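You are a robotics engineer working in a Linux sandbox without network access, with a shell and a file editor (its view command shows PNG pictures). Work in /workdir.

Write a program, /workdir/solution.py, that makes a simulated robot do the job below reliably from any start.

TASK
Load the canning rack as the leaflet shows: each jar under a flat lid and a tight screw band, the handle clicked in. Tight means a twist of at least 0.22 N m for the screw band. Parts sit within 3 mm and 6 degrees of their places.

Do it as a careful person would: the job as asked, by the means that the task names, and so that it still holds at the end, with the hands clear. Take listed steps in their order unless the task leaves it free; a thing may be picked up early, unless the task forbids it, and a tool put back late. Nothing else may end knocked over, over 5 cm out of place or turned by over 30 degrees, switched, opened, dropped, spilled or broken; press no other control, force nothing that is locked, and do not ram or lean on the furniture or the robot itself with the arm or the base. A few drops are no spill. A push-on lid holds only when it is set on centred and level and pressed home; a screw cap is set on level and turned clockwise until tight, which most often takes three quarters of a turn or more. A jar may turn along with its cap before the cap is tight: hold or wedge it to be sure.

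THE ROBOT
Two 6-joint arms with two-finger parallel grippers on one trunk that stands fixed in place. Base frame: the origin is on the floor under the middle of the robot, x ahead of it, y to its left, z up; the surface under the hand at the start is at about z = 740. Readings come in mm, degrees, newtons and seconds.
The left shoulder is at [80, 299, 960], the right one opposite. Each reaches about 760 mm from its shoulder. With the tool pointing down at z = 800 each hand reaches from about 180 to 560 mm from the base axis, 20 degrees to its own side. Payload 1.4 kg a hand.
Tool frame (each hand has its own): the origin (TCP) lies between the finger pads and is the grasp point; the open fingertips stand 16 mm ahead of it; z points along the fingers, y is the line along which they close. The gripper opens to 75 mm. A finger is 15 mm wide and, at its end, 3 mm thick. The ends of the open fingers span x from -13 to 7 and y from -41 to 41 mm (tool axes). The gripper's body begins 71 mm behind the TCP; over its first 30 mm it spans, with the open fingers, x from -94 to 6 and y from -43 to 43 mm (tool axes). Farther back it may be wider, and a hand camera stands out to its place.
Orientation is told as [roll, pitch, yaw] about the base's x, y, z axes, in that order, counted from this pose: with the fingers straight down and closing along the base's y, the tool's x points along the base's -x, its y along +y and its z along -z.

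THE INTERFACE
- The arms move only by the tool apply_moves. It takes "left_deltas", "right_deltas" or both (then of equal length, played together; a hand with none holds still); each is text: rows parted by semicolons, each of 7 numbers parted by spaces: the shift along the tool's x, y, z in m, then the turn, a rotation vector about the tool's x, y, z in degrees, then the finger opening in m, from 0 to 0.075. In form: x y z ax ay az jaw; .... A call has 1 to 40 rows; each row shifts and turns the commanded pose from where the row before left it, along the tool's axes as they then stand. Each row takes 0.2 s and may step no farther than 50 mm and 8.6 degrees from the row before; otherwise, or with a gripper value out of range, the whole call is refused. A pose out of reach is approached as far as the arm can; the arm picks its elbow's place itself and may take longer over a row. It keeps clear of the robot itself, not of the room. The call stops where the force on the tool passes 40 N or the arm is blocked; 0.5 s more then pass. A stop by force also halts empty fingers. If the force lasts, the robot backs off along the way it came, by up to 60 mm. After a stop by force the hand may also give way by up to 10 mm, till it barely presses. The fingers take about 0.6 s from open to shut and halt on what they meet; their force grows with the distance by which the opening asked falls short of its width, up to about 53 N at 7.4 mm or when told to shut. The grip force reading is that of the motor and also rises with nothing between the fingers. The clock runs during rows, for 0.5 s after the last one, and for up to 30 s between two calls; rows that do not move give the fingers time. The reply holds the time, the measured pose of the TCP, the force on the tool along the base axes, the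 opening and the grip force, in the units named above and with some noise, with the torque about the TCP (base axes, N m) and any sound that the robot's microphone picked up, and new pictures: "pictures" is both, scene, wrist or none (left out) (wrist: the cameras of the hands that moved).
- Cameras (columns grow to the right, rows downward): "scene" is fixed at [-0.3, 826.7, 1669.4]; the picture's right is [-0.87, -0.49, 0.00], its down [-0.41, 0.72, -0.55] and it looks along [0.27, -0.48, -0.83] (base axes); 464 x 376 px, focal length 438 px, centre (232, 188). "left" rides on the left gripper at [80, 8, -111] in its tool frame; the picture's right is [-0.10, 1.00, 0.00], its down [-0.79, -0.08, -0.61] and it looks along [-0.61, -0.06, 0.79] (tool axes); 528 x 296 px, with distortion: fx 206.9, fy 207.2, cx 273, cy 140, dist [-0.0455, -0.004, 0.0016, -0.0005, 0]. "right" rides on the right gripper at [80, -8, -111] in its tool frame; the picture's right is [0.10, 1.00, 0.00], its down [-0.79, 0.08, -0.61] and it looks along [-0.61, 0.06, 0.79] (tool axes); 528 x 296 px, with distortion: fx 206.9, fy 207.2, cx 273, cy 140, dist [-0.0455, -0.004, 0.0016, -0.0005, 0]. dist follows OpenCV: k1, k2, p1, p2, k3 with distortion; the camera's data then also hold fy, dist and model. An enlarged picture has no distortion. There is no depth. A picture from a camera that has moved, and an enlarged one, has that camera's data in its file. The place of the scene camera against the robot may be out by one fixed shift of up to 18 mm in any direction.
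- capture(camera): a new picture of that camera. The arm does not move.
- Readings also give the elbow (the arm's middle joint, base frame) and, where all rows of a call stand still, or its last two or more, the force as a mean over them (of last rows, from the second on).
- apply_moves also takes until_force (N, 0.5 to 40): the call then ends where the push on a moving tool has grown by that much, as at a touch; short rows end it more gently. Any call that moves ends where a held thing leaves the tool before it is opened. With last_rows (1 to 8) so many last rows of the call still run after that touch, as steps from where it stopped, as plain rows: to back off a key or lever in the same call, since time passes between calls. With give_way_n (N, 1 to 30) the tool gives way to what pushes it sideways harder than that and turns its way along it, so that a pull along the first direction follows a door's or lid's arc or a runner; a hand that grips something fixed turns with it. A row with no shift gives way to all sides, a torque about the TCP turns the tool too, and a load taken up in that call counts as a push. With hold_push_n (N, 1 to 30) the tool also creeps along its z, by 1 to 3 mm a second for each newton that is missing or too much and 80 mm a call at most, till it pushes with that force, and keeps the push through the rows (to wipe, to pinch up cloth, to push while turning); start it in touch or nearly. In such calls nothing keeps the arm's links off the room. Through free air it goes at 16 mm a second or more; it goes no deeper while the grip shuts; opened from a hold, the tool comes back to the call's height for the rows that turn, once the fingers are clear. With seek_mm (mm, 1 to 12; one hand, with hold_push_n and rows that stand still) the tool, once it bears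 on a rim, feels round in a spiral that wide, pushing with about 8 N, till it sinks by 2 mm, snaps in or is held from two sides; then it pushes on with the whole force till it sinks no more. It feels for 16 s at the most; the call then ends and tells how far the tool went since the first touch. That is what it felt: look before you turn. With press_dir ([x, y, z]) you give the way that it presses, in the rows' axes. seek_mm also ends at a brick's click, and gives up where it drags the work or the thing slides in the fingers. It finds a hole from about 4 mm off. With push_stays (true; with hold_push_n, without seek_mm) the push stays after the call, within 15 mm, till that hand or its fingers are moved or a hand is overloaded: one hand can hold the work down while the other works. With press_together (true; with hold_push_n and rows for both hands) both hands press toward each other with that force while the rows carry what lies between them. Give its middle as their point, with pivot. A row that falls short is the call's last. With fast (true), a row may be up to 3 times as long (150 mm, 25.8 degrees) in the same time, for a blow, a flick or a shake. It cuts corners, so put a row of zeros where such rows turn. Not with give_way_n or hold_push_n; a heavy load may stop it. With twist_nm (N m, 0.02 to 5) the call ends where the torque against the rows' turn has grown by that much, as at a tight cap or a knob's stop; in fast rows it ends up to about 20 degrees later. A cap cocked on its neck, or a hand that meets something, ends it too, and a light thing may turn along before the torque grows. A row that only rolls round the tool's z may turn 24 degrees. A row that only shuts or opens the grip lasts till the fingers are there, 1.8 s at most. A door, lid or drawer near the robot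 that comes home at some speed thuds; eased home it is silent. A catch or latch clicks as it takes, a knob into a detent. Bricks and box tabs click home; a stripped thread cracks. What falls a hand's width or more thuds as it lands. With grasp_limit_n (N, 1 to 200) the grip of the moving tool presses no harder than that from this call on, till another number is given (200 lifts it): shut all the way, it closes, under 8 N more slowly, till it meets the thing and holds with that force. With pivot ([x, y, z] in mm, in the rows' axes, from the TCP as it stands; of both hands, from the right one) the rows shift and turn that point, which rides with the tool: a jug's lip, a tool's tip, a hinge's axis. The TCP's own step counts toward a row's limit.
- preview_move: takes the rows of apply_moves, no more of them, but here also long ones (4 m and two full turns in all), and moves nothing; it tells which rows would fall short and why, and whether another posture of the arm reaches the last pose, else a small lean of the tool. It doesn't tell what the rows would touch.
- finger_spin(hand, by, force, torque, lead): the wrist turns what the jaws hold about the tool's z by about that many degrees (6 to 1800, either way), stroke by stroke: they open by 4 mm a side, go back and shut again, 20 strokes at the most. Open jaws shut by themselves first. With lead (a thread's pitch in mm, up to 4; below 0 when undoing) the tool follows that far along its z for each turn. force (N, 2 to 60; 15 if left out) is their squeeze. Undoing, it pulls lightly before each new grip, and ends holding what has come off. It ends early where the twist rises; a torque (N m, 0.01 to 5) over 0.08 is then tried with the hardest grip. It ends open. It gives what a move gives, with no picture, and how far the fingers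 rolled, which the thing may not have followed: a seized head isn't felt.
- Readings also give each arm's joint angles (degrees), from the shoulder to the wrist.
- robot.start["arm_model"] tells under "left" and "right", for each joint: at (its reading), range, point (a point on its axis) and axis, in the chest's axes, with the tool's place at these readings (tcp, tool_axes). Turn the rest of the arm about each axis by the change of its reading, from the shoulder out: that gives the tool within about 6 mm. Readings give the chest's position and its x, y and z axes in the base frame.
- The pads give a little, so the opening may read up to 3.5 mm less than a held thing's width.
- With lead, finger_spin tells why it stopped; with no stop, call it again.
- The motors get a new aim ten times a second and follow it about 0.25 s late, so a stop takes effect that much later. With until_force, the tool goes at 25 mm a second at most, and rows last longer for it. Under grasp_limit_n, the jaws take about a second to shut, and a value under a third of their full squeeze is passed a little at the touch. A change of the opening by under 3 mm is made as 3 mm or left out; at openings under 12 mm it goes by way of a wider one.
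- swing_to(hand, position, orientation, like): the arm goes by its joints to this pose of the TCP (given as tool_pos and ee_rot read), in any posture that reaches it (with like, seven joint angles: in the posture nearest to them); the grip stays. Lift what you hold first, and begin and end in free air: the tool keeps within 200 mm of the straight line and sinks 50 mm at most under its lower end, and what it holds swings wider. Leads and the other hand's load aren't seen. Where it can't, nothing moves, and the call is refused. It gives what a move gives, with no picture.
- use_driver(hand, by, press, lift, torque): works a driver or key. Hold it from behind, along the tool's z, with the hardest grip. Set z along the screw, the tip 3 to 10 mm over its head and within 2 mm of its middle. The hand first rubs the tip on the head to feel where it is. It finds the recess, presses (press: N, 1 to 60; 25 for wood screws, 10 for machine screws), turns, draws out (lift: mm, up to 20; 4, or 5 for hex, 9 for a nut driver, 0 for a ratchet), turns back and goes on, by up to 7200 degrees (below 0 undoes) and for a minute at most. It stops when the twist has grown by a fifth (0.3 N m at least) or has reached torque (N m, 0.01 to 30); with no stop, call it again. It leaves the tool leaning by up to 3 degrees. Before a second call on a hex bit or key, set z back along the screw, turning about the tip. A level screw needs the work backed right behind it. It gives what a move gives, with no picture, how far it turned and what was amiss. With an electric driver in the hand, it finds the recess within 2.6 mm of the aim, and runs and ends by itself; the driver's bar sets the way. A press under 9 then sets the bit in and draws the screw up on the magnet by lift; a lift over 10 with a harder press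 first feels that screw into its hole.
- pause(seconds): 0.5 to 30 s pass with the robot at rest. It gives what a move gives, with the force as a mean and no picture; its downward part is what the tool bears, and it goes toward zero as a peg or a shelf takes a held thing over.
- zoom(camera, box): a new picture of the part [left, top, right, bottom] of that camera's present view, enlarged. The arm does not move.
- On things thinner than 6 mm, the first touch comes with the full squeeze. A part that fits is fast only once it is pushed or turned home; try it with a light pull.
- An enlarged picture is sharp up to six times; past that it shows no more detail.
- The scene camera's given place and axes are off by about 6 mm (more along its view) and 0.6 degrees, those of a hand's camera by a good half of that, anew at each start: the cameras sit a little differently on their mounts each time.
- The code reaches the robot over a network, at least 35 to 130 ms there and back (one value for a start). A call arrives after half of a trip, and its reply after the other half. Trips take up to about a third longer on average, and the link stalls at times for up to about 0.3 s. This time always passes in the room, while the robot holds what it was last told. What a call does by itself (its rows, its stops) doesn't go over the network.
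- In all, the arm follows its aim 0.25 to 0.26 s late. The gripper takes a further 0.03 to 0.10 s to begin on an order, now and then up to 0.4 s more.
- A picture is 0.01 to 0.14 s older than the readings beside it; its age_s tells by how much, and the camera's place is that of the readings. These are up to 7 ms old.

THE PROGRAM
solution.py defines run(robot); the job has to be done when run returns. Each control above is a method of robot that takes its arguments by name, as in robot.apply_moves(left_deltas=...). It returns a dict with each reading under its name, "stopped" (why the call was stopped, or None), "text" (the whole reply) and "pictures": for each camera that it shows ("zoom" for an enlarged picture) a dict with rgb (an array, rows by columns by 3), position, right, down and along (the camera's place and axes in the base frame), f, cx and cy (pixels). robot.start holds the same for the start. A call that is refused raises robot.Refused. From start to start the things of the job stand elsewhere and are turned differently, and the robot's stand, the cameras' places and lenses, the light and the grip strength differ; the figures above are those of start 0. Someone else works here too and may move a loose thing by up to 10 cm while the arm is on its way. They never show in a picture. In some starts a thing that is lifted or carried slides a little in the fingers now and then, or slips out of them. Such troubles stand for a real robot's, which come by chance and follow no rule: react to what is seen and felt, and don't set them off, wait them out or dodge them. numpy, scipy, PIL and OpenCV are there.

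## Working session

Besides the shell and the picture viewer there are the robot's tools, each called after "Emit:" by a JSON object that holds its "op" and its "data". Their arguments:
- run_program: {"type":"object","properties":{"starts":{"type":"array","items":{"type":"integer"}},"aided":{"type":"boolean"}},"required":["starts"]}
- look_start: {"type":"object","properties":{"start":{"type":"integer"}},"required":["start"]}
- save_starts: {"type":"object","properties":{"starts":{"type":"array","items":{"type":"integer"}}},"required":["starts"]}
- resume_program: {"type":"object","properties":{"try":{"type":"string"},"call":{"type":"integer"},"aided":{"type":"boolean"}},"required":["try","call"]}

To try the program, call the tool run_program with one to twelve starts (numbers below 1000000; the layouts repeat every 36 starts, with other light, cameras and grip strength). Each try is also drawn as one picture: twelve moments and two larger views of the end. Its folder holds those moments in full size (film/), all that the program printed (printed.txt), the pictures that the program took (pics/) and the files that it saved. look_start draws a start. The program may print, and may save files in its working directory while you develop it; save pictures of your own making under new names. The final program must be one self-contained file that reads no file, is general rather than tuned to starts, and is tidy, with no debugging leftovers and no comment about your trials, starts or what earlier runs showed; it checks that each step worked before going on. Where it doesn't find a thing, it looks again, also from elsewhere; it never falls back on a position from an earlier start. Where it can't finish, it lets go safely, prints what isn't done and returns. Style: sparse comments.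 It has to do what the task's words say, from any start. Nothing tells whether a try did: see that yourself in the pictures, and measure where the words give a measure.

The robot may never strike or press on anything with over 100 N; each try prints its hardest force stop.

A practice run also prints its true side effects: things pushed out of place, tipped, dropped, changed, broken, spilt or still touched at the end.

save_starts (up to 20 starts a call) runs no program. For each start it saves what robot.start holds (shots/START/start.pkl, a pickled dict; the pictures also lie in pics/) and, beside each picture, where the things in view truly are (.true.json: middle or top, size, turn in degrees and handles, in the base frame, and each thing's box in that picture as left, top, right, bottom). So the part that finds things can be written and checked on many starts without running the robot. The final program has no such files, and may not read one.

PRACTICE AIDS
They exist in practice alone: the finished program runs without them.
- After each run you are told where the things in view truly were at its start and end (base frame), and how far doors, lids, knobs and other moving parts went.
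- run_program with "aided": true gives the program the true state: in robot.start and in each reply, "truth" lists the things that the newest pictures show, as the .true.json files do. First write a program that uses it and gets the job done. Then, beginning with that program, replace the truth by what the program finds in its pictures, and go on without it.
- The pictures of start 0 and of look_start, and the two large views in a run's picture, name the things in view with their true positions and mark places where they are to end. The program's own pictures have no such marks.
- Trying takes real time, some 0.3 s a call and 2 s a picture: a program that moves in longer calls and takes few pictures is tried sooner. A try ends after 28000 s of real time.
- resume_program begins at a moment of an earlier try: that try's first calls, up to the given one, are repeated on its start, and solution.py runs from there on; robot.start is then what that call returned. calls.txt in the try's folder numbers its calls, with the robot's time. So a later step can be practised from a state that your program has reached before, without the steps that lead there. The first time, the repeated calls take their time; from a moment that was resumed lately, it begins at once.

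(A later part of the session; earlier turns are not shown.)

```bash
cd /workdir/dev; cat m_job.py
```

```text
# ---------------------------------------------------------------- knowing the table

RADIUS = {"jar": 28.0, "lid": 24.5, "band": 27.5, "handle": 14.0, "lying": 46.0, "post": 12.0}
HEIGHT = {"jar": 74.0, "lid": 5.0, "band": 14.0, "handle": 160.0}
LEVEL = {"jar": BOARD + 74, "lid": BOARD + 22, "band": BOARD + 11}
GRIP_DEPTH = {"jar": 30.0, "lid": 3.5, "band": 9.0, "handle": 27.0}
GRIP_WIDTH = {"jar": (51, 58), "lid": (44.5, 50), "band": (50.5, 56.5), "handle": (22, 30)}
SOCKET_TOP, RING_TOP, JAR_TOP, LID_TOP, BAND_TOP = PLATE + np.array([24, 31, 74, 76.4, 79.3])
EMPTY, JAR, LID, BAND, THREADED, TIGHT = range(6)
TWIST = 0.52
TILTS = (-10, -5, 0, 5, 10, 15, 20, 25, 30, 34, 38, 41, 44, 46)
# Hand, distance and bearing from the arm's base, height, tilt, turn of the hand
JAR_VIEWS = [("left", 290, 25, 990, 0, 0), ("left", 430, 20, 990, 12, 0), ("left", 420, 48, 990, 15, 0),
             ("left", 270, 58, 990, 0, 0), ("left", 380, 72, 990, 10, 0), ("left", 480, 35, 980, 25, 0),
             ("left", 220, 35, 990, -8, 0), ("left", 400, 5, 1000, 15, 30)]
LID_VIEWS = [("left", 330, -40, 960, 0, 0), ("left", 450, -42, 940, 12, 0), ("left", 400, -60, 950, 8, 0),
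             ("left", 470, -26, 940, 18, 0), ("left", 250, -55, 960, -5, 0), ("left", 520, -45, 920, 22, 0)]
RIGHT_VIEWS = [("right", 330, 25, 960, 0, 0), ("right", 450, 15, 940, 15, 0), ("right", 450, 35, 940, 15, 0),
               ("right", 430, 52, 940, 20, 0), ("right", 400, 50, 960, 0, 70), ("right", 400, 50, 960, 10, -30)]
FAR_VIEWS = [("right", 530, 15, 900, 22, 0), ("right", 530, 33, 900, 22, 0), ("right", 400, 5, 930, 5, 0)]
PARKED = {"left": ("left", 260, 45, 1010, 0, 0), "right": ("right", 250, -30, 1010, 0, 0)}


@dataclass(eq=False)
class Thing:
    kind: str
    place: np.ndarray
    merit: float = 1.0
    axis: np.ndarray = field(default_factory=lambda: UP)

    @property
    def lean(self):
        return lean_of(self.axis)


def grip_point(kind, tilt):
    """Where the middle of a thing's top lies in the tool's axes when it is held well."""
    down = np.array([np.sin(np.radians(tilt)), 0, np.cos(np.radians(tilt))])
    return np.array([np.clip(tilt / 20, -0.5, 1) * 3.5 - 0.5, 0, 15.5]) - GRIP_DEPTH[kind] * down


def solid(kind):
    if kind == "handle":
        return np.concatenate([circle(14), circle(14, -37)] + [circle(4, z, 90) for z in np.linspace(-60, -HEIGHT[kind], 6)])
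    return np.r_[circle(RADIUS[kind]), circle(RADIUS[kind], -HEIGHT[kind])]


class Table:
    """What stands where, and how the arms get about without touching it."""

    def __init__(self, robot):
        self.left, self.right = Arm(robot, "left"), Arm(robot, "right")
        self.rack, self.plate = None, PLATE
        self.things, self.spots = [], []
        self.levels = {kind: [z] for kind, z in LEVEL.items()}
        self.stage = [EMPTY] * 6
        self.working = self.right

    def ring(self, k, z):
        return at_height(self.rack, z + self.plate - PLATE) + polar(RING_RADIUS, self.rack[2] + 60 * k)

    def socket(self):
        return at_height(self.rack, SOCKET_TOP + self.plate - PLATE)

    def loose(self, kind):
        return [t for t in self.things if t.kind == kind]

    def obstacles(self, skip=None):
        rows = [(*t.place[:2], RADIUS[t.kind], t.place[2] + 28 * (t.kind == "lying")) for t in self.things]
        rows += [(*self.ring(k, 0)[:2], 29, JAR_TOP + 5) for k in range(6) if self.stage[k] > EMPTY]
        rows = [r for r in rows if skip is None or flat(r[:2] - skip[:2]) > 15]
        return np.array(rows + [(0, 0, 0, 0) if self.rack is None else (*self.rack[:2], 125, RING_TOP)])

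    def gap(self, arm, poses, obstacles, opening, carried=True):
        """The least distance between the hand, in any of these poses, and what stands about."""
        fingers, body = arm.shape(opening)
        local = np.r_[body, arm.held if carried else arm.held[:0], fingers]
        points = np.array([p + local @ axes.T for p, axes in poses])
        apart = np.maximum(flat(points[..., None, :2] - obstacles[:, :2]) - obstacles[:, 2], points[..., None, 2] - obstacles[:, 3])
        return min(apart.min(), points[:, :-len(fingers), 2].min() - BOARD)

    def travel(self, arm, p, axes, wait=4):
        """Moves through free air, as low and direct as what stands about allows."""
        if self.working is not arm:
            self.park(self.working)
            self.working = arm
        start, end, obstacles = arm.pose(), (arm.drawn_in(p, axes), axes), self.obstacles()
        wanted = min(25, self.gap(arm, [start], obstacles, arm.jaw), self.gap(arm, [end], obstacles, arm.jaw)) - 1
        local = np.concatenate([*arm.shape(arm.jaw), arm.held])
        over_jars = JAR_TOP + 32 - min((local @ a.T)[:, 2].min() for _, a in (start, end))
        ways = [(0, 999), (35, 999), (70, 999), (35, 340), (110, 999), (110, 340), (170, 340)]
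        paths = []
        for lift, lane in [(-999, 999)] * bool(flat(end[0] - start[0]) < 50) + ways:
            z = min(over_jars + lift, 1030)
            raised = [(arm.drawn_in(at_height(q, max(q[2], z)), a, lane), a) for q, a in (start, end)]
            corners = [start] + [c for c, e in zip(raised, (start, end)) if np.linalg.norm(c[0] - e[0]) > 8] + [end]
            path = [pose for a, b in zip(corners, corners[1:]) for pose in [a] * (a is not start) + arm.line(a, b, 40)]
            fine = [pose for a, b in zip(corners, corners[1:]) for pose in arm.line(a, b, 10)]
            paths.append((self.gap(arm, fine, obstacles, arm.jaw) - 50 * (not all(arm.reaches(*q, 0) for q in path)), path))
            if paths[-1][0] >= wanted:
                break
        gap, path = max(paths, key=lambda option: option[0])
        self.log("travel", len(paths), gap, wanted)  #D
        arm.follow(path, wait)

    def go(self, viewpoint, wait=5):
        hand, distance, turn, z, tilt, yaw = viewpoint
        arm = getattr(self, hand)
        self.travel(arm, at_height(arm.base, z) + polar(distance, turn), tool(turn + yaw, tilt), wait)
        return arm

    def park(self, arm):
        self.working = arm
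        self.go(PARKED[arm.hand], 0)

    def standing(self):
        """The jars on the board and in the rack, which hide what is behind them."""
        tops = [t.place for t in self.loose("jar")] + [self.ring(k, JAR_TOP + 3) for k in range(6) if self.stage[k] > EMPTY]
        return [top + solid("jar") for top in tops]

    def allowed(self, p):
        """On the table and within reach, but neither on the rack nor on the leaflet behind it."""
        dx, dy = p[:2] - self.rack[:2]
        near = min(self.left.distance(p), self.right.distance(p)) < 730
        return near and p[0] > 170 and np.hypot(dx, dy) > 130 and not (dx > 130 and -130 < dy < 170)

    def note(self, kind, merit, place):
        same = [t for t in self.loose(kind) if flat(t.place - place) < 1.4 * RADIUS[kind] + 5]
        if all(merit > t.merit for t in same):
            self.things = [t for t in self.things if t not in same] + [Thing(kind, place, merit)]

    def scan(self, view, kinds):
        for kind in kinds:
            if kind == "handle":
                found = find_knob(view, self.allowed)
            elif kind == "lying":
                found = find_lying(view.without(*self.standing()), self.allowed)
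            else:
                found = [fit for z in self.levels[kind] for fit in find_round(view, kind, z, self.allowed)]
            for fit in found:
                self.note(kind, *fit[:2])
        self.log("scan", [(t.kind, t.place, t.merit) for t in self.things if t.kind in kinds])  #D

    def search(self, viewpoints, kinds, enough, enlarged=False):
        for viewpoint in viewpoints:
            if enough():
                break
            arm = self.go(viewpoint)
            for box in ([70, 0, 290, 135], [240, 0, 460, 135], [170, 90, 380, 215]) if enlarged else (None,):
                self.scan(arm.blinded(View(arm.picture(box), *arm.camera())), kinds)

    def forget(self, *kinds):
        self.things = [t for t in self.things if t.kind not in kinds]

    def aim_at(self, arm, target, yaw, tilt, distance, lowest):
        """Brings the camera to where the target shows in the free half of its picture."""
        for extra in range(0, 30, 3):
            axes = tool(arm.heading(target) + yaw, tilt + extra)
            p = target - axes @ (arm.mount + distance * np.array([-0.3, 0, 0.954]))
            p[2] = max(p[2], lowest)
            if arm.reaches(p, axes):
                break
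        self.travel(arm, p, axes, 6)

    def rack_view(self, arm, radius=135):
        return arm.look(at_height(self.rack, PLATE) + circle(radius))

    def calibrate_left(self):
        arm, sightings, fingers = self.left, [], False
        arm.model = arm.PRIOR.copy()
        for distance, turn, tilt in ((300, -8, 0), (400, -8, 10), (300, 20, 0), (300, -35, 0), (230, -8, 0), (450, -8, 20)):
            self.go(("left", distance, turn, 1000, tilt, 0), 6)
            fingers = fingers or arm.find_fingers()
            view = arm.look()
            found = match_rack(view, arm.base + polar(distance + 90, turn), 260, np.arange(0, 60, 3))
            if found and fingers:
                sightings.append(arm.sighting(view, *found))
                self.rack, _ = arm.calibrate(sightings, found[0], False)
                break
        else:
            raise Failed("the rack is not to be seen")
        plans = [(70, 0, 300), (35, 15, 260), (0, 25, 240), (-70, 0, 300), (0, 0, 230), (-40, 10, 280), (0, -8, 300), (50, 5, 320)]
        for count, (yaw, tilt, distance) in enumerate(plans):
            if count >= 5 and len(sightings) >= 6:
                break
            self.aim_at(arm, at_height(self.rack, PLATE), yaw, tilt, distance, 885 if abs(yaw) < 30 else 935)
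            view = self.rack_view(arm, 160 if count == 0 else 135)
            found = match_rack(view, self.rack, 190, self.rack[2] + np.array([-6, -3, 0, 3, 6]))
            if found:
                sightings.append(arm.sighting(view, *found))
                self.rack, misfit = arm.calibrate(sightings, self.rack, False)
                self.log("cal", len(found[1]), self.rack, misfit)  #D
                if misfit > 2.5:
                    raise Failed("the rack has moved while the arm was measured by it")
        if len(sightings) < 4:
            raise Failed("the rack shows too seldom to measure the arm by it")

    def calibrate_right(self):
        arm, sightings, views, fingers = self.right, [], [], False
        arm.model = arm.PRIOR.copy()
        for viewpoint in RIGHT_VIEWS:
            self.go(viewpoint, 6)
            fingers = fingers or arm.find_fingers()
            views.append((arm.look(), arm.state()))
            view = self.rack_view(arm, 145 if sightings else 175)
            found = match_rack(view, self.rack, 210, self.rack[2] + np.array([-6, -3, 0, 3, 6]))
            if found:
                sightings.append(arm.sighting(view, *found))
                _, misfit = arm.calibrate(sightings, self.rack, True)
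                self.log("cal right", len(found[1]), misfit)  #D
        before = self.rack
        self.find_rack()
        if flat(self.rack - before) > 8:
            raise Failed("the rack has moved while the arm was measured by it")
        for view, state in views[:4]:
            self.scan(view.placed(*arm.camera(state)), ("lid", "band"))

    def track(self, view, within=14, turn=3.0, least=4):
        rack, plate, count = track_rack(view.without(*self.standing()), self.rack, within, turn)
        self.log("track", count, rack - self.rack, plate)  #D
        if count >= least:
            self.rack, self.plate = rack, plate
        return count >= least

    def find_rack(self):
        """Looks for the rack again, where it was and round about."""
        for yaw, tilt, distance in ((0, 0, 300), (40, 5, 300), (-40, 5, 300), (0, 15, 330)):
            self.aim_at(self.left, at_height(self.rack, PLATE), yaw, tilt, distance, 900 if len(self.left.held) == 0 else 950)
            if self.track(self.rack_view(self.left, 150), 20, 6.0, 5) or self.track(self.left.look(), 120, 28.0, 7):
                return
        raise Failed("the rack is not to be seen")

    def stance(self, arm, kind, place, tilts, lift=25.0, opening=75.0, across=None, top=None, margin=3.0):
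        """Cost, yaw and tilt of the best way for the hand to be round a thing at this place."""
        obstacles, best = self.obstacles(place), None
        for tilt in tilts:
            for turn in (0, 15, -15, 30, -30, 45, -45, 60, -60, 75, -75, 90, -90):
                yaw = arm.heading(place) + turn
                axes = tool(yaw, tilt)
                cost = abs(tilt - 10) + 0.15 * abs(turn) + (0 if across is None else 150 * abs(axes[:, 1] @ across))
                p = place - axes @ (grip_point(kind, tilt) if top is None else top)
                if (best is None or cost < best[0]) and arm.reaches(p, axes, margin) and arm.reaches(p + lift * UP, axes, margin - 3):
                    gap = self.gap(arm, [(p, axes), (p + 15 * UP, axes)], obstacles, opening, False)
                    cost += 4 * max(0, 10 - gap)
                    if gap > 0 and (best is None or cost < best[0]):
                        best = cost, yaw, tilt
        return best

    def free_spots(self, near, needed=42):
        """Level places where things have stood, and between them, with the roomiest and nearest first."""
        known = [s for s in self.spots if flat(s - near) < 330]
        pairs = itertools.combinations_with_replacement(known, 2)
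        places = [at_height((a + b) / 2, BOARD) for a, b in pairs if flat(a - b) < 220]
        obstacles = self.obstacles()
        room = [(flat(p[:2] - obstacles[:, :2]) - obstacles[:, 2]).min() for p in places]
        order = np.argsort([self.left.distance(p) - 6 * min(r, needed + 13) for p, r in zip(places, room)])
        return [places[i] for i in order if room[i] > needed]
```

```bash
cd /workdir/dev; cat m_work.py m_dev.py
```

```text
# ---------------------------------------------------------------- taking and putting down

@dataclass
class Hold:
    """A thing in the hand: the middle of its top and its axis in the tool's axes, and where it came from."""
    kind: str
    top: np.ndarray
    axis: np.ndarray
    origin: np.ndarray
    failures: int = 0

    @property
    def tilt(self):
        """The hand's tilt that holds it upright."""
        return float(np.degrees(np.arctan2(-self.axis[0], -self.axis[2])))

    @property
    def foot(self):
        return self.top - HEIGHT[self.kind] * self.axis


class Handling(Table):
    """Finds loose things, takes them and moves them about on the boards."""

    def __init__(self, robot):
        super().__init__(robot)
        self.hold = None

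    def locate(self, arm, kind, guess, within=16, depth=6.0):
        """Top and axis of a thing that should be near the guess."""
        reach = RADIUS[kind] + within + 4
        view = arm.look(guess + circle(reach, 4), guess + circle(reach, -40 if kind == "handle" else -10))
        if kind == "handle":
            merit, centre = measure_knob(view, guess, within, depth)
            self.log("locate", kind, centre, merit)  #D
            return (view.onto(centre, (centre[2] + KNOB_TOP) / 2), UP) if merit > 0.45 else None
        centre, axes, share = measure(view, kind, guess, within, depth)
        coloured = coloured_like(view, kind, centre, axes, guess[2] > JAR_TOP - 15)
        self.log("locate", kind, centre, share, lean_of(axes[:, 2]), coloured)  #D
        return (centre, axes[:, 2]) if share > (0.5 if coloured else 0.85) else None

    def holding(self, arm, kind):
        low, high = GRIP_WIDTH[kind]
        return low < arm.width < high

    def release(self, arm, opening=75.0):
        arm.load, arm.held, self.hold = 0.0, arm.held[:0], None
        arm.grip(opening)

    def close_on(self, arm, thing, kind, top, axis):
        """Shuts the fingers on a thing whose top and axis are given, and lifts it."""
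        arm.grip(0.0)
        self.log("width", arm.width)  #D
        if not self.holding(arm, kind):
            raise Failed(f"the fingers missed the {kind}")
        self.things.remove(thing)
        if kind == "lid" and abs(top[2] - LEVEL[kind]) < 8:
            self.things.append(Thing("post", top - 3 * UP))
        if abs(top[2] - LEVEL.get(kind, 0) - 2) < 6 and thing.lean < 3:
            self.spots.append(top)
        p, axes = arm.pose()
        top, axis = (top - p) @ axes * [1, 0, 1], axis @ axes * [1, 0, 1]
        self.hold = Hold(kind, top, axis / np.linalg.norm(axis), thing.place)
        arm.load = {"jar": 2.5, "handle": 0.7}.get(kind, 0.0)
        arm.held = top + solid(kind) @ levelling(self.hold.axis)
        arm.rise(45 if kind == "handle" else 32, 10.0)

    def pick(self, arm, thing, tilts):
        """Looks at a thing from close by and takes it; tells whether it was there."""
        kind = thing.kind
        above = GRIP_DEPTH[kind] + (35 if kind == "lid" else 28)
        arm.jaw = 75.0
        for _ in range(3):
            plan = self.stance(arm, kind, thing.place, tilts, across=thing.axis * [1, 1, 0] if thing.lean > 5 else None)
            if plan is None:
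                return False
            axes, top = tool(*plan[1:]), grip_point(kind, plan[2])
            self.travel(arm, thing.place + above * UP - axes @ top, axes)
            found = self.locate(arm, kind, thing.place, 22 if kind == "handle" else 16)
            if found is None:
                self.look_about(arm, thing)
                return False
            same = flat(found[0] - thing.place) < 10 and (thing.lean > 5 or lean_of(found[1]) < 5)
            thing.place, thing.axis, thing.merit = *found, max(thing.merit, 0.9)
            if same:
                break
        self.log("pick", arm.hand, kind, thing.place, plan)  #D
        place = thing.place + GRIP_DEPTH[kind] * (UP - thing.axis)
        arm.settle(place + (GRIP_DEPTH[kind] + 7) * UP, top, axes, 2.5, 6.0, 20.0)
        arm.settle(place, top, axes, 1.5, {"lid": 1.4, "band": 2.0}.get(kind, 4.0))
        self.log("at", arm.point(top) - place)  #D
        self.close_on(arm, thing, kind, thing.place, thing.axis)
        return True

    def look_about(self, arm, missing):
        """Searches from higher up where a thing has gone; what shows at its old place is trusted less."""
        self.things.remove(missing)
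        self.aim_at(arm, missing.place, 0, 0, 260, 960)
        self.scan(arm.look(), (missing.kind,))
        for thing in self.loose(missing.kind):
            if flat(thing.place - missing.place) < 12:
                thing.merit = min(thing.merit, missing.merit) - 0.2
        self.things = [t for t in self.things if t.merit > 0.1]

    def check_hold(self, arm, view):
        """Measures anew how the thing sits in the fingers."""
        hold, (p, axes) = self.hold, arm.pose()
        if not self.holding(arm, hold.kind):
            raise Failed(f"the {hold.kind} has slipped out")
        centre, own, share = measure(view, hold.kind, p + axes @ hold.top, 10, 4.0, levelling(axes @ hold.axis).T)
        self.log("hold", hold.top, (centre - p) @ axes, share, rotvec(own))  #D
        if share > 0.55:
            hold.top, hold.axis = (centre - p) @ axes, own[:, 2] @ axes

    def put_down(self, arm, places):
        """Stands the held thing with its top at the first of these places that suits."""
        hold = self.hold
        for place in places:
            plan = self.stance(arm, hold.kind, place, [hold.tilt], top=hold.top)
            if plan:
                axes = tool(*plan[1:])
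                self.travel(arm, place + 35 * UP - axes @ hold.top, axes, 1)
                arm.settle(place + 8 * UP, hold.top, axes, 1.0 if hold.kind == "lid" else 4.0, 5.0)
                arm.move(place - (1 if hold.kind == "lid" else 6) * UP - axes @ hold.top, axes, 4.0, 1)
                self.log("put down", hold.kind, place, arm.point(hold.top) - place)  #D
                self.things = [t for t in self.things if t.kind != "post" or flat(t.place - place) > 10]
                self.things.append(Thing(hold.kind, at_height(arm.point(hold.top), place[2]), 2.0))
                self.release(arm)
                arm.rise(GRIP_DEPTH[hold.kind] + 25)
                return
        raise Failed(f"no room to put the {hold.kind} down")

    def resting_places(self):
        """Where the top of the held thing could stand, those nearest to the left arm first."""
        kind, origin = self.hold.kind, self.hold.origin
        if kind == "handle":
            return [origin]
        if kind == "lid":
            return sorted((t.place + 3 * UP for t in self.loose("post")), key=self.left.distance)
        return [spot + HEIGHT[kind] * UP for spot in self.free_spots(origin)]

    def find(self, kind):
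        """The loose things of a kind; the table is searched if none is known."""
        views = {"jar": JAR_VIEWS, "handle": JAR_VIEWS, "lid": LID_VIEWS, "band": LID_VIEWS[:4] + FAR_VIEWS}[kind]
        kinds = ("jar", "lying") if kind == "jar" else (kind,)

        def any_of(least):
            return lambda: any(t.merit > least for k in kinds for t in self.loose(k))

        self.search(views, kinds, any_of(0.45))
        self.search(views, kinds, any_of(0), True)
        self.search(LID_VIEWS[:4] + JAR_VIEWS[:4], kinds, any_of(0))
        if not any_of(0)():
            raise Failed(f"no {kind} is to be seen")
        return [t for k in kinds for t in self.loose(k)]

    def suits(self, kind, target):
        """Whether what is held can be taken to the target as it is."""
        hold = self.hold
        fit = hold.kind == kind and self.working is self.left and (hold.failures < 2 or kind == "handle")
        return fit and self.stance(self.left, kind, target, [hold.tilt], 20, 64, top=hold.top) is not None

    def fetch(self, kind, target):
        """Takes a thing of a kind in a way that suits the target; brings it nearer first if need be."""
        left = self.left
        tilts = [t for t in TILTS if self.stance(left, kind, target, [t], 30, 64, margin=5.0)]
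        for _ in range(9):
            if self.hold and self.suits(kind, target):
                return
            if self.hold:
                places = self.resting_places()
                self.put_down(self.working, itertools.chain((p for p in places if self.stance(left, kind, p, tilts)), places))
            things = self.find(kind)
            sure = [t for t in things if t.merit > 0.45] or things
            upright = sorted((t for t in sure if t.kind == kind), key=lambda t: 20 * t.lean - left.distance(t.place))
            direct = next((t for t in upright if self.stance(left, kind, t.place, tilts)), None)
            options = [] if direct else [(plan[0], t, arm) for t in upright for arm in (left, self.right)
                                         for plan in [self.stance(arm, kind, t.place, TILTS)] if plan]
            if direct:
                self.pick(left, direct, tilts)
            elif options:
                _, thing, arm = min(options, key=lambda option: option[0])
                self.pick(arm, thing, TILTS)
            elif upright:
                self.draw_nearer(upright[-1])
            else:
                self.stand_up(max(sure, key=lambda t: t.merit))
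        raise Failed(f"no {kind} could be brought within reach")

    def draw_nearer(self, thing):
        """Drags a band that no hand can grip toward the nearer arm, with the shut fingertips inside it."""
        arm = min(self.left, self.right, key=lambda a: a.distance(thing.place))
        heading, tips = arm.heading(thing.place), np.array([0, 0, 15.5])
        self.aim_at(arm, thing.place, 0, 20, 230, 860)
        found = self.locate(arm, thing.kind, thing.place, 20)
        self.things.remove(thing)
        if found is None:
            return
        start = found[0] - polar(8, heading) - 6 * UP
        poses = (tool(heading, tilt) @ rz(roll) for tilt in range(40, 66, 3) for roll in (0, 70, -70))
        axes = next((a for a in poses if arm.reaches(start - a @ tips, a) and arm.reaches(start + 30 * UP - a @ tips, a, 0)
                     and self.gap(arm, [(start - a @ tips, a)], self.obstacles(), 0.0) > 3), None)
        if thing.kind != "band" or axes is None:
            raise Failed(f"a {thing.kind} is out of reach")
        self.log("draw nearer", arm.hand, found[0])  #D
        arm.jaw = 0.0
        self.travel(arm, start + 30 * UP - axes @ tips, axes)
        arm.settle(start + 12 * UP, tips, axes, 2.0, 4.0)
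        arm.settle(start, tips, axes, 3.0, 2.0)
        arm.move(start - polar(55, heading) - axes @ tips, axes, 8.0, 1, -2 * UP)
        arm.move(arm.pose()[0] + polar(6, heading) + 40 * UP, axes, 10.0, 0)
        arm.jaw = 75.0
        self.things.append(Thing("band", found[0] - polar(45, heading)))

    def lying_grips(self, arm, middle, mouth, lenient=True):
        """Ways to take a jar on its side, the easiest first: cost, the tool's pose, and whether it can then be stood up."""
        obstacles, grips = self.obstacles(middle), []
        skews = [(0, 0)] + [(s, r) for s in (0, 12, -12, 22, -22) for r in (0, 10, -10) if s or r] * lenient
        for (skew, roll), back, tilt, along in itertools.product(skews, (0, 1), range(-40, 51, 5), (6, -12)[:1 + lenient]):
            axes = rot(polar(roll, mouth)) @ tool(mouth + 180 * back + skew, tilt)
            p = middle + polar(along, mouth) - axes @ [-3, 0, 2]
            if arm.reaches(p, axes) and arm.reaches(p + 20 * UP, axes, 0):
                gap = self.gap(arm, [(p, axes), (p + 25 * UP, axes)], obstacles, 75.0, False)
                stands = -45 <= (tilt - 90 if back else tilt + 90) <= 55 and not roll and along > 0
                if gap > 0:
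                    cost = abs(skew) + abs(roll) - 0.5 * along + 0.2 * abs(tilt - 15) + 2 * max(0, 8 - gap) - 40 * stands
                    grips.append((cost, p, axes, stands))
        return sorted(grips, key=lambda grip: grip[0])

    def stand_up(self, thing):
        """Stands a lying jar on the board, or first lays it where the hand can do that."""
        arm = self.left
        arm.jaw = 75.0
        for _ in range(2):
            self.aim_at(arm, thing.place, 0, 0, 200, 880)
            view = arm.look(thing.place + circle(75, 30), thing.place + circle(75, -28))
            merit, middle, mouth = measure_lying(view, thing.place, 21)
            self.log("lying", merit, middle, mouth)  #D
            if merit < 0.4:
                return self.look_about(arm, thing)
            moved, thing.place = flat(middle - thing.place), middle
            if moved < 15:
                break
        grips = self.lying_grips(arm, middle, mouth)
        if not grips:
            raise Failed("the lying jar is out of reach")
        _, p, axes, stands = grips[0]
        self.log("lying grip", grips[0][0], rotvec(axes @ DOWN), stands)  #D
        self.travel(arm, p + 65 * UP, axes, 1)
        arm.settle(p + 38 * UP, np.zeros(3), axes, 2.0, 6.0, 20.0)
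        arm.settle(p, np.zeros(3), axes, 2.0, 3.0)
        self.close_on(arm, thing, "jar", middle + polar(37, mouth), polar(1, mouth))
        if stands:
            self.put_down(arm, self.resting_places())
        else:
            self.lay_down(arm)

    def lay_down(self, arm):
        """Lays the held jar where, and turned so that, it can be taken for standing up."""
        hold, axes = self.hold, arm.pose()[1]
        options, centre, across = [], hold.top - 37 * hold.axis, bearing(axes[:, 1])
        level = rz(90 - across) @ levelling(np.cross(axes[:, 1], polar(1, across + 90))) @ axes
        for spot, turn in itertools.product(self.free_spots(hold.origin, 55)[:8], range(-90, 91, 15)):
            axes = rz(arm.heading(spot) + turn) @ level
            p, mouth = spot + 28 * UP - axes @ centre, bearing(axes @ hold.axis)
            if arm.reaches(p, axes) and self.gap(arm, [(p, axes)], self.obstacles(), 75.0, False) > 3:
                count = sum(g[3] for d in (-12, 0, 12) for g in self.lying_grips(arm, spot + 28 * UP, mouth + d, False))
                options.append((count, p, axes))
        count, p, axes = max(options, key=lambda option: option[0], default=[0] * 3)
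        if not count:
            raise Failed("no room to turn the lying jar")
        self.log("lay down", count, p)  #D
        self.travel(arm, p + 35 * UP, axes, 1)
        arm.move(p + 8 * UP, axes)
        arm.move(p - 5 * UP, axes, 4.0, 1)
        arm.move(arm.pose()[0], wait=1)
        self.things.append(Thing("lying", at_height(arm.point(centre), BOARD + 28), 2.0))
        self.release(arm)
        arm.rise(60)

    def survey_jars(self):
        self.forget("jar", "lying", "handle")
        self.search(JAR_VIEWS[:4], ("jar", "handle"), lambda: False)
        self.search(JAR_VIEWS[4:], ("jar", "handle"), lambda: self.loose("handle"))

    def recover(self):
        """Gets the hand into free air, and looks for what it may have lost."""
< truncated lines 288-500 >
...    return self.check_band(k, place)

    def take_band(self, place, yaw, tilt):
        """Grips a band on its jar; gives where its top lies in the tool's axes."""
        arm, top = self.left, grip_point("band", tilt)
        if np.linalg.norm(arm.point(top) - place) > 7 or abs(rotvec(arm.pose()[1] @ tool(yaw, tilt).T)).max() > 5:
            self.swivel(place, yaw, tilt, 2)
        arm.trim(place, top, 1.3, 2.0, 3)
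        self.log("regrip", arm.point(top) - place)  #D
        arm.grip(0.0)
        if not self.holding(arm, "band"):
            raise Failed("the fingers missed the band on its jar")
        p, axes = arm.pose()
        return (place - p) @ axes * [1, 0, 1]

    def screw(self, k, place=None):
        """Turns a band down its thread stroke by stroke, till it is seated and then tight."""
        arm, seat = self.left, self.ring(k, BAND_TOP)
        ranges = {tilt: self.stroke_range(seat, tilt) for tilt in TILTS}
        tilt = max(ranges, key=lambda t: ranges[t][0] - ranges[t][1] - 1.5 * abs(t - 5))
        (start, end), place, last = ranges[tilt], seat + 3 * UP if place is None else place, 99
        self.log("strokes", tilt, start - end)  #D
        for _ in range(int(1500 / max(start - end, 90))):
            place = self.surround(k, place, start, tilt)
            height = place[2] - seat[2]
            self.log("band height", height)  #D
            if height < 0.8 or (height < 3 and last - height < (start - end) / 250):
                if self.tighten(k, place):
                    return
                place = self.surround(k, place, start, tilt)
            top, last = self.take_band(place, start, tilt), height
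            place = place - np.clip(height, 0, (start - end) / 80) * UP
            yaws = np.linspace(start, end, int((start - end) / 7.5) + 2)[1:]
            arm.follow([self.band_pose(place, yaw, tilt, 0, top) for yaw in yaws], 1, -12 * UP)
            self.log("stroke", arm.point(top) - place, self.twist(top))  #D
            arm.move(arm.pose()[0], wait=0)
            self.release(arm, 70.0)
        raise Failed("the band does not go down its thread")

    def twist(self, top):
        """The torque that the hand feels about the band."""
        reply, axes = self.left.reply, self.left.pose()[1]
        return np.array(reply["left_torque"]) - np.cross(axes @ top, reply["left_force"]) / 1000

    def tighten(self, k, place):
        """Wedges the jar by leaning it in its ring, so that it can't turn along, and twists the band."""
        arm = self.left
        plans = [(min(a - b, 80) - 0.5 * abs(tilt - 5), tilt, way, (a + b) / 2, min(a - b, 80) / 2)
                 for tilt in TILTS for way in (1, -1) for a, b in [self.stroke_range(place, tilt, 16 * way)]]
        _, tilt, way, middle, half = max(plans)
        start, end = middle + half, middle - half
        self.log("wedge plan", tilt, way, start - end)  #D
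        top = self.take_band(place, start, tilt)
        self.log("before", self.peek(place))  #D
        yaw, moment, twist = start - 10, 0.0, 0.0
        arm.follow([self.band_pose(place, start - 10 * t, tilt, 13 * way * t, top) for t in np.linspace(0.2, 1, 5)], 1, -12 * UP)
        while twist < TWIST and yaw > end + 12:
            axis = arm.pose()[1] @ (UP @ tool(0, tilt))
            roll, moment, yaw = way * np.clip(lean_of(axis) + 1, 14, 19), min(moment + 0.15, 0.75), yaw - 4
            arm.follow([self.band_pose(place, y, tilt, roll, top) for y in (yaw + 2, yaw)], 1, -12 * UP, polar(way * moment, yaw))
            twist = self.twist(top) @ axis
            self.log("wedge", yaw - start, lean_of(axis), twist, self.peek(place))  #D
        arm.follow([self.band_pose(place, yaw - 12 * t * t, tilt, 13 * way * (1 - t), top) for t in np.linspace(0.1, 1, 7)], 1, -5 * UP)
        arm.move(place - tool(yaw - 14, tilt) @ top, tool(yaw - 14, tilt), wait=1)
        self.release(arm, 70.0)
        if twist < TWIST:
            return False
        arm.jaw = 75.0
        arm.rise(40, 12.0, 3)
        found = self.locate(arm, "band", place, 12)
        self.log("tight", found and (found[0] - self.ring(k, BAND_TOP), lean_of(found[1])), self.peek(place))  #D
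        if found and lean_of(found[1]) < 4 and found[0][2] < self.ring(k, BAND_TOP)[2] + 3:
            self.stage[k] = TIGHT
        return self.stage[k] == TIGHT

    def find_socket(self, yaw):
        """Looks past the held rod for the hole in the middle of the rack."""
        arm, hold = self.left, self.hold
        axes = tool(yaw, hold.tilt)
        for attempt, aside in enumerate((16, -24, 28, -12)):
            self.travel(arm, self.socket() + rz(yaw) @ [min(25 - 3 * hold.tilt, 0), aside, 80] - axes @ hold.foot, axes)
            self.track(self.rack_view(arm, 125))
            hole = measure_socket(arm.look(self.socket() + circle(24)), self.socket())
            self.log("socket", hole is not None and hole - self.socket())  #D
            if hole is not None:
                return hole
            if attempt == 1:
                self.find_rack()
        self.find_rack()
        return self.socket()

    def push_home(self, hole, tip, axes):
        """Pushes ever harder, as long as the rod stays in the socket, till it is heard to snap in."""
        arm = self.left
        for force in (8, 12, 16, 20, 25):
            p = arm.point(tip)
            arm.follow([(p - depth * UP - axes @ tip, axes) for depth in (2, 4)], 2, -force * UP)
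            self.log("push", force, arm.point(tip) - hole, arm.snapped)  #D
            if arm.snapped or flat(arm.point(tip) - hole) > 9:
                break
        arm.move(arm.pose()[0], wait=1)

    def load_handle(self):
        arm = self.left
        self.fetch("handle", self.socket() + 170 * UP)
        hold, tip, level = self.hold, self.hold.foot, None
        yaw = self.stance(arm, "handle", self.socket() + 170 * UP, [hold.tilt], 20, 64, top=hold.top)[1]
        hole, axes = self.find_socket(yaw), tool(yaw, hold.tilt)
        self.travel(arm, hole + 28 * UP - axes @ tip, axes)
        view = arm.look(arm.point(tip) + circle(18, -8), arm.point(tip) + circle(18, 70))
        seen, share = measure_rod(view, arm.point(tip), axes @ hold.axis)
        self.log("rod", hold.tilt, (seen - arm.point(tip)) @ rz(yaw), share, view.free(view.project(seen - 8 * UP)))  #D
        if share > 0.6:
            shift = (seen - arm.point(tip)) @ rz(yaw) * [view.free(view.project(seen - 8 * UP)), 1, 0]
            tip = tip + (rz(yaw) @ shift) @ axes
        arm.snapped = False
        for shift in [np.zeros(3)] + sorted(lattice(2.2, 6.6, 2.2, 0), key=lambda s: np.hypot(s[0], 1.8 * s[1])):
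            spot = hole + rz(yaw) @ shift + (level or 0) * UP
            off = arm.land(spot, tip, axes, 5.0 if level else 10.0, 0.5, 2.5) + spot - hole
            arm.wiggle(1.5, 7.0)
            depth = (arm.point(tip) - hole)[2]
            self.log("land", shift, off @ rz(yaw), depth)  #D
            if depth < min(level or 0, off[2]) - 4 or depth < -9:
                self.push_home(hole, tip, axes)
                if arm.snapped:
                    return self.leave_handle()
                arm.rise(40, 8.0)
            else:
                level = level or off[2]
            if not self.holding(arm, "handle"):
                break
        raise Failed("the handle does not go into its socket")

    def leave_handle(self):
        self.handle_in = True
        self.things.append(Thing("handle", at_height(self.rack, KNOB_TOP)))
        self.release(self.left)
        self.left.rise(60)

    def review(self, k):
        """Looks what a ring holds, and takes that as its stage."""
        arm, seen = self.left, EMPTY
        self.find_rack()
        for yaw in (0, 45, -45):
            top = self.ring(k, JAR_TOP)
            self.aim_at(arm, top, yaw, 0, 200, JAR_TOP + (110 if self.hold else 50))
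            view = arm.look(top + circle(48, 8), top + circle(48, -10))
            for stage, kind, z in ((BAND, "band", BAND_TOP + 3), (LID, "lid", LID_TOP), (JAR, "jar", JAR_TOP)):
                centre, axes, share = measure(view, kind, self.ring(k, z), 10)
                if share > 0.55 and coloured_like(view, kind, centre, axes, True):
                    seen = max(seen, stage)
            if seen >= min(self.stage[k], BAND):
                break
        self.log("review", k, self.stage[k], seen)  #D
        if seen != min(self.stage[k], BAND):
            self.stage[k] = seen

    def step(self):
        """Does the next thing that the leaflet asks for; far rings come before near ones."""
        if not self.prepared:
            return self.prepare()
        k = min(range(6), key=lambda k: (min(self.stage[k], LID) + (self.stage[k] == TIGHT), -self.stage[k],
                                         -self.left.distance(self.ring(k, 0))))
        self.save(); self.log("==", k, self.stage)  #D
        if self.stage[k] == TIGHT:
            return self.load_handle()
        (self.load_jar, self.load_lid, self.load_band, self.screw, self.screw)[self.stage[k]](k)

    def work(self):
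        """Goes on step by step; gives the reason if it gets no further."""
        best, troubles = 0, 0
        while not self.handle_in:
            try:
                self.step()
                reason = "the steps do not hold"
            except (Failed, self.left.robot.Refused) as trouble:
                reason = str(trouble)
                self.log("TROUBLE", reason)  #D
                if self.hold and self.hold.kind == "handle" and self.left.snapped:
                    self.attempt(self.leave_handle)
                else:
                    self.attempt(self.recover)
            progress = sum(self.stage) + self.prepared
            best, troubles = max(best, progress), 0 if progress > best else troubles + 1
            if troubles > 7:
                return reason

    def attempt(self, action):
        try:
            action()
        except (Failed, self.left.robot.Refused) as trouble:
            self.log("TROUBLE in", action.__name__, trouble)  #D
            return False
        return True

    def withdraw(self):
        """Puts down what is still held and takes the hand clear."""
        arm = self.working
        if self.hold:
            self.attempt(lambda: self.put_down(arm, self.resting_places()))
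        if arm.jaw < 75:
            self.attempt(lambda: self.release(arm))
        self.attempt(lambda: self.park(arm))

    def missing(self):
        counts = [(sum(s < stage for s in self.stage), what) for stage, what in
                  ((JAR, "jars to load"), (LID, "lids to set on"), (TIGHT, "bands to screw tight"))]
        return [f"{n} {what}" for n, what in counts if n] + ["the handle to click in"] * (not self.handle_in)


def run(robot):
    job = Job(robot)
    job = begin(robot)  #D
    reason = job.work()
    job.withdraw()
    job.log("end", job.stage, job.handle_in)  #D
    if not job.handle_in:
        print(f"Not done, as {reason}. Still left: {', '.join(job.missing())}.")


import pickle, time, traceback
class Logged:
    def __init__(self, robot):
        self._r = robot; self.start = robot.start; self.Refused = robot.Refused; self._n = 0; self.note = None; self.clock = 0; self.truth = []
        self._f = open('log.pkl', 'wb'); self._put('start', {}, robot.start)
    def _put(self, name, kw, r):
        d = dict(r); d['wall'] = time.time(); d['cpu'] = time.process_time(); d['note'] = self.note; self.note = None; d['pictures'] = {c: {k: v for k, v in p.items() if k != 'rgb'} for c, p in (r.get('pictures') or {}).items()}
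        self.clock = r.get('clock', self.clock)
        if r.get('pictures'): self.truth = r.get('truth') or []
        pickle.dump((self._n, name, kw, d), self._f); self._f.flush()
    def __getattr__(self, name):
        fn = getattr(self._r, name)
        def call(**kw):
            self._n += 1
            try: r = fn(**kw)
            except self.Refused as e:
                LOG.write(f"{self._n} !! refused {name} {e}\n"); self._put(name, kw, dict(text=str(e))); raise
            self._put(name, kw, r)
            extra = [l for l in r.get('text', '').splitlines() if not l.startswith(('left_', 'right_', 'clock', 'chest', 'left joints', 'right joints', 'head pan', 'stops so far'))]
            if name not in ('zoom', 'capture', 'preview_move') and (r.get('stopped') or extra): LOG.write(f"{self._n} !! {name} {r.get('stopped')} {extra}\n")
            return r
        return call
LOG = open('notes.txt', 'w', buffering=1); STATES = open('states.pkl', 'wb')
def fmt(v):
    if isinstance(v, (float, np.floating)): return f'{v:.2f}'
    if isinstance(v, np.ndarray): return '[' + ' '.join(f'{x:.{2 if np.abs(v).max() < 1.5 else 1}f}' for x in v.ravel()) + ']'
    if isinstance(v, (list, tuple)): return '(' + ' '.join(map(fmt, v)) + ')'
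    return str(v)
def _log(self, *a):
    r = self.left.robot; LOG.write(f'{r._n} {r.clock:.0f}s ' + ' '.join(map(fmt, a)) + '\n')
def _true(self, name, near):
    c = [t for t in self.left.robot.truth if name in t['name']]
    if not c: return None
    t = min(c, key=lambda t: flat(np.array(t['centre']) - near)); return [int(v) for v in t['centre'] + [t['yaw'], t['tilt']]]
def _peek(self, near):
    if not AIDED: return ''
    self.left.picture([200, 20, 340, 160]); j, b, r = _true(self, 'jelly', near), _true(self, 'band', near), _true(self, 'rack', near)
    return 'jar', j, 'band', b, 'rel', j and b and wrap(b[3] - j[3]), 'rack', r
def _save(self):
    strip = lambda a: {k: v for k, v in a.__dict__.items() if k not in ("robot", "lens", "reply")}
    d = {k: v for k, v in self.__dict__.items() if k not in ('left', 'right', 'working', 'things', 'hold')}
    pickle.dump((self.left.robot._n, dict(job=d, things=[t.__dict__ for t in self.things], working=self.working.hand, left=strip(self.left), right=strip(self.right))), STATES); STATES.flush()
def _load(self, st):
    self.__dict__.update(st['job']); self.things = [Thing(**t) for t in st['things']]; self.working = getattr(self, st['working'])
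    self.left.__dict__.update(st['left']); self.right.__dict__.update(st['right'])
Table.log, Table.peek, Table.true, Table.save, Table.restore = _log, _peek, _true, _save, _load
_look = Arm.look
def _look_logged(self, *c):
    self.robot.note = dict(camera=self.camera(), pose=self.pose(), width=self.width); return _look(self, *c)
Arm.look = _look_logged
AIDED = False
def begin(robot):
    global AIDED
    AIDED = 'truth' in robot.start
    if len(robot.start.get('pictures') or {}) < 3:
        robot.start = dict(robot.start, pictures={h: robot.capture(camera=h)['pictures'][h] for h in ('left', 'right')})
    return Job(Logged(robot))
def guarded(job, f, *a):
    job.save(); job.log('==', f.__name__, *[x for x in a if isinstance(x, (int, str))])
    try: f(*a); return True
    except Exception as e:
        job.log('EXC', traceback.format_exc() if not isinstance(e, Failed) else e); print(f.__name__, a, repr(e)); return False
```

```bash
cd /workdir/dev; sed -n 283,505p m_work.py
```

```text
        self.search(JAR_VIEWS[:4], ("jar", "handle"), lambda: False)
        self.search(JAR_VIEWS[4:], ("jar", "handle"), lambda: self.loose("handle"))

    def recover(self):
        """Gets the hand into free air, and looks for what it may have lost."""
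        arm, hold = self.working, self.hold
        if hold:
            arm.grip(0.0)
        if hold and self.holding(arm, hold.kind):
            hold.failures += 1
            return arm.rise(50)
        last_seen = arm.pose()[0]
        self.release(arm)
        arm.rise(60)
        if hold and hold.kind in ("jar", "handle"):
            self.survey_jars()
        elif hold:
            self.levels["lid"] = [LEVEL["lid"]] + [BOARD + 2] * (hold.kind == "lid" or len(self.levels["lid"]) > 1)
            for place in (hold.origin, last_seen):
                self.aim_at(arm, at_height(place, BOARD), 0, 0, 240, 930)
                self.scan(arm.look(), (hold.kind,))


# ---------------------------------------------------------------- the job

class Job(Handling):
    def __init__(self, robot):
        super().__init__(robot)
        self.prepared = self.handle_in = False

    def prepare(self):
        self.left.resync()
        self.right.resync()
        self.calibrate_left()
        self.calibrate_right()
        self.survey_jars()
        self.prepared = True

    def approach(self, target, ahead, above):
        """Carries the held thing to where the camera sees the target past it."""
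        hold = self.hold
        plan = self.stance(self.left, hold.kind, target, [hold.tilt], 20, 64, top=hold.top)
        if plan is None:
            raise Failed(f"the {hold.kind} can't reach its place as it is held")
        axes = tool(*plan[1:])
        offset = -axes @ [ahead, 0, above]
        self.travel(self.left, target + at_height(offset, max(offset[2], 0.9 * above)) - axes @ hold.top, axes)
        return axes

    def load_jar(self, k):
        arm = self.left
        self.fetch("jar", self.ring(k, JAR_TOP))
        hold = self.hold
        for attempt, shift in enumerate(([0, 0], [0, 0], [2.5, 0], [-2.5, 0], [0, 2.5], [0, -2.5])):
            axes = self.approach(self.ring(k, JAR_TOP), 20, 95)
            self.check_hold(arm, arm.look(arm.point(hold.top) + circle(38)))
            if not self.track(self.rack_view(arm).without(arm.point(hold.top) + 1.05 * solid("jar")), least=4 + attempt % 2):
                self.find_rack()
                axes = self.approach(self.ring(k, JAR_TOP), 0, 95)
            foot, ring = hold.foot, self.ring(k, RING_TOP) + [*shift, 0]
            if any(self.stage):
                arm.settle(ring + 52 * UP, foot, axes, 5.0, 9.0, 20.0)
            arm.settle(ring + 7 * UP, foot, axes, 0.8, 3.5, 15.0)
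            self.log("over ring", arm.point(foot) - ring)  #D
            arm.move(ring - 14 * UP - axes @ foot, axes, 5.0, 2)
            self.log("in ring", arm.point(foot) - ring)  #D
            if arm.point(foot)[2] < ring[2] - 7:
                break
            arm.rise(30)
        else:
            raise Failed("the jar does not go into its ring")
        arm.move(self.ring(k, PLATE - 4) - axes @ foot, axes, 6.0, 2)
        self.log("down", arm.point(foot) - self.ring(k, PLATE))  #D
        self.stage[k] = JAR
        self.release(arm)
        arm.rise(60, wait=3)
        found = self.locate(arm, "jar", self.ring(k, JAR_TOP), 8, 3.0)
        if found is None or flat(found[0] - self.ring(k, 0)) > 8:
            self.review(k)

    def over_jar(self, k, below):
        """Carries a lid or band over a jar; gives the top and axis of what is below, and the hand's axes that hold it level."""
        arm, hold = self.left, self.hold
        for _ in range(2):
            guess = self.ring(k, LID_TOP if below == "lid" else JAR_TOP)
            axes = self.approach(guess, 28, 42 + HEIGHT[hold.kind])
            view = arm.look(arm.point(hold.top) + circle(34), guess + circle(40), guess + circle(40, -10))
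            self.check_hold(arm, view)
            view = view.without(arm.point(hold.top) + 1.03 * solid(hold.kind))
            centre, own, share = measure(view, below, guess, 12, 3.0)
            self.log("target", below, centre, centre - guess, share, rotvec(own))  #D
            if lean_of(axes @ hold.axis) > 6:
                continue
            if share > (0.5 if coloured_like(view, below, centre, own) else 0.9):
                return centre, own[:, 2], levelling(axes @ hold.axis) @ axes
            self.find_rack()
        self.review(k)
        raise Failed(f"the {hold.kind} can't be lined up with its jar")

    def retake(self, k, kind, top, axis):
        """Takes a lid or band that sits askew off its jar again."""
        thing = Thing(kind, top, 1.0, axis)
        self.things.append(thing)
        try:
            self.pick(self.left, thing, TILTS)
        finally:
            self.things = [t for t in self.things if t is not thing]
            if self.hold:
                self.stage[k] = JAR if kind == "lid" else LID
                self.hold.origin = np.mean([t.place for t in self.loose("post")] or [top], 0)
        raise Failed(f"the {kind} sat askew on its jar")

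    def load_lid(self, k):
        arm = self.left
        self.fetch("lid", self.ring(k, JAR_TOP))
        hold = self.hold
        mouth, _, axes = self.over_jar(k, "jar")
        tips = max(hold.axis @ (hold.top - [x, 0, 15.5]) for x in (-6, 5))
        rest = mouth + max(2.4, tips) * UP
        for _ in range(3):
            off = arm.land(rest, hold.top, axes, 6.0, 0.6, 1.0)
            self.log("lid at", tips, off)  #D
            if flat(off) < 1.4 and off[2] < 4:
                break
            rest[2] += np.clip(off[2], -3, 3)
        self.stage[k] = LID
        self.release(arm, 60.0)
        arm.jaw = 75.0
        arm.rise(45, 8.0, 3)
        found = self.locate(arm, "lid", mouth + 2.4 * UP, 14, 3.0)
        self.log("lid off", found and (found[0] - mouth, lean_of(found[1])))  #D
        if found is None:
            self.review(k)
        elif lean_of(found[1]) > 3.5:
            self.retake(k, "lid", *found)

    def load_band(self, k):
        """Hooks the band's low side over the lid, draws it back till it bears there, and lets it down level."""
        arm = self.left
        self.fetch("band", self.ring(k, JAR_TOP))
        lid, axis, axes = self.over_jar(k, "lid")
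        if lean_of(axis) > 5:
            self.put_down(arm, self.resting_places())
            self.retake(k, "lid", lid, axis)
        foot = self.hold.foot

        def pose(out, shift, depth, lean):
            leaning = rot(lean * np.cross(UP, out)) @ axes
            return lid + shift * out - depth * UP - leaning @ foot, leaning

        ahead = polar(1, bearing(axes[:, 1]) - 90)
        out = ahead if arm.reaches(*pose(ahead, 4, -12, 7), 1.0) else -ahead
        off = arm.land(lid + 4 * out - UP, foot, pose(out, 0, 0, 7)[1], 9.0, 0.9, 2.0)
        self.log("hook", out @ ahead, self.hold.tilt, off @ rz(bearing(out)))  #D
        arm.follow([pose(out, shift, 3, 7) for shift in (2, 0, -2)], 1, -3 * UP - 1.2 * out)
        self.log("  drawn", (arm.point(foot) - lid) @ rz(bearing(out)))  #D
        arm.follow([pose(out, -1, depth, lean) for depth, lean in ((4, 5), (6, 3), (7, 1), (8, 0))], 1, -4 * UP - out)
        self.log("  level", (arm.point(foot) - lid) @ rz(bearing(out)))  #D
        arm.move(*pose(out, 0, 8, 0), wait=0, force=-4 * UP)
        arm.wiggle(1.0, 4.0)
        self.log("  wiggled", (arm.point(foot) - lid) @ rz(bearing(out)))  #D
        arm.move(arm.pose()[0], wait=0)
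        self.stage[k] = BAND
        self.release(arm, 70.0)
        top = self.check_band(k, lid + 7 * UP)
        self.log("  rests", top - lid)  #D
        self.screw(k, top)

    def check_band(self, k, guess):
        """Where the top of a band on its jar is; it is taken off again if it has not got down to the thread."""
        found = self.locate(self.left, "band", guess, 10, 5.0)
        if found is None:
            self.left.rise(35)
            self.review(k)
            raise Failed("the band does not show on its jar")
        height, level = found[0][2] - self.ring(k, BAND_TOP)[2], lean_of(found[1]) < 4.5
        if level and height < 3:
            self.stage[k] = THREADED
        elif self.stage[k] == BAND and (height > 9 or not level):
            self.left.rise(35)
            self.retake(k, "band", *found)
        return found[0]

    def band_pose(self, place, yaw, tilt, roll, top):
        """The tool's pose when it holds a band whose jar leans in its ring, standing on the edge of its foot."""
        lean, a = rot(polar(roll, yaw)), np.radians(abs(roll))
        along = place[2] - self.plate - (29.5 - 28 * np.sin(a)) / np.cos(a)
        axes = lean @ tool(yaw, tilt)
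        return at_height(place, self.plate + 29.5) + along * lean[:, 2] - axes @ top, axes

    def stroke_range(self, place, tilt, roll=0.0):
        """The yaws between which the hand can turn a band, with the jar leaning sideways by roll."""
        arm, obstacles, ends = self.left, self.obstacles(place), []
        for way in (1, -1):
            turn = -5
            while turn < 95:
                pose = self.band_pose(place, arm.heading(place) + way * (turn + 5), tilt, roll, grip_point("band", tilt))
                if not arm.reaches(*pose) or self.gap(arm, [pose], obstacles, 66, False) < 6:
                    break
                turn += 5
            ends.append(arm.heading(place) + way * turn)
        return ends

    def swivel(self, place, yaw, tilt, wait):
        """Turns the open hand about a band."""
        arm, top = self.left, grip_point("band", tilt)
        poses = arm.line((arm.point(top), arm.pose()[1]), (place, tool(yaw, tilt)), 12, 8.0)
        arm.follow([(p - axes @ top, axes) for p, axes in poses], wait)

    def surround(self, k, place, yaw, tilt):
        """Brings the open fingers round a band on its jar; gives where its top truly is."""
        arm, top, axes = self.left, grip_point("band", tilt), tool(yaw, tilt)
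        if np.linalg.norm(arm.point(top) - place) < 14:
            self.swivel(place, yaw, tilt, 3)
        else:
            arm.jaw = 75.0
            self.travel(arm, place + 35 * UP - axes @ top, axes)
        return self.check_band(k, place)

    def take_band(self, place, yaw, tilt):
        """Grips a band on its jar; gives where its top lies in the tool's axes."""
        arm, top = self.left, grip_point("band", tilt)
        if np.linalg.norm(arm.point(top) - place) > 7 or abs(rotvec(arm.pose()[1] @ tool(yaw, tilt).T)).max() > 5:
```

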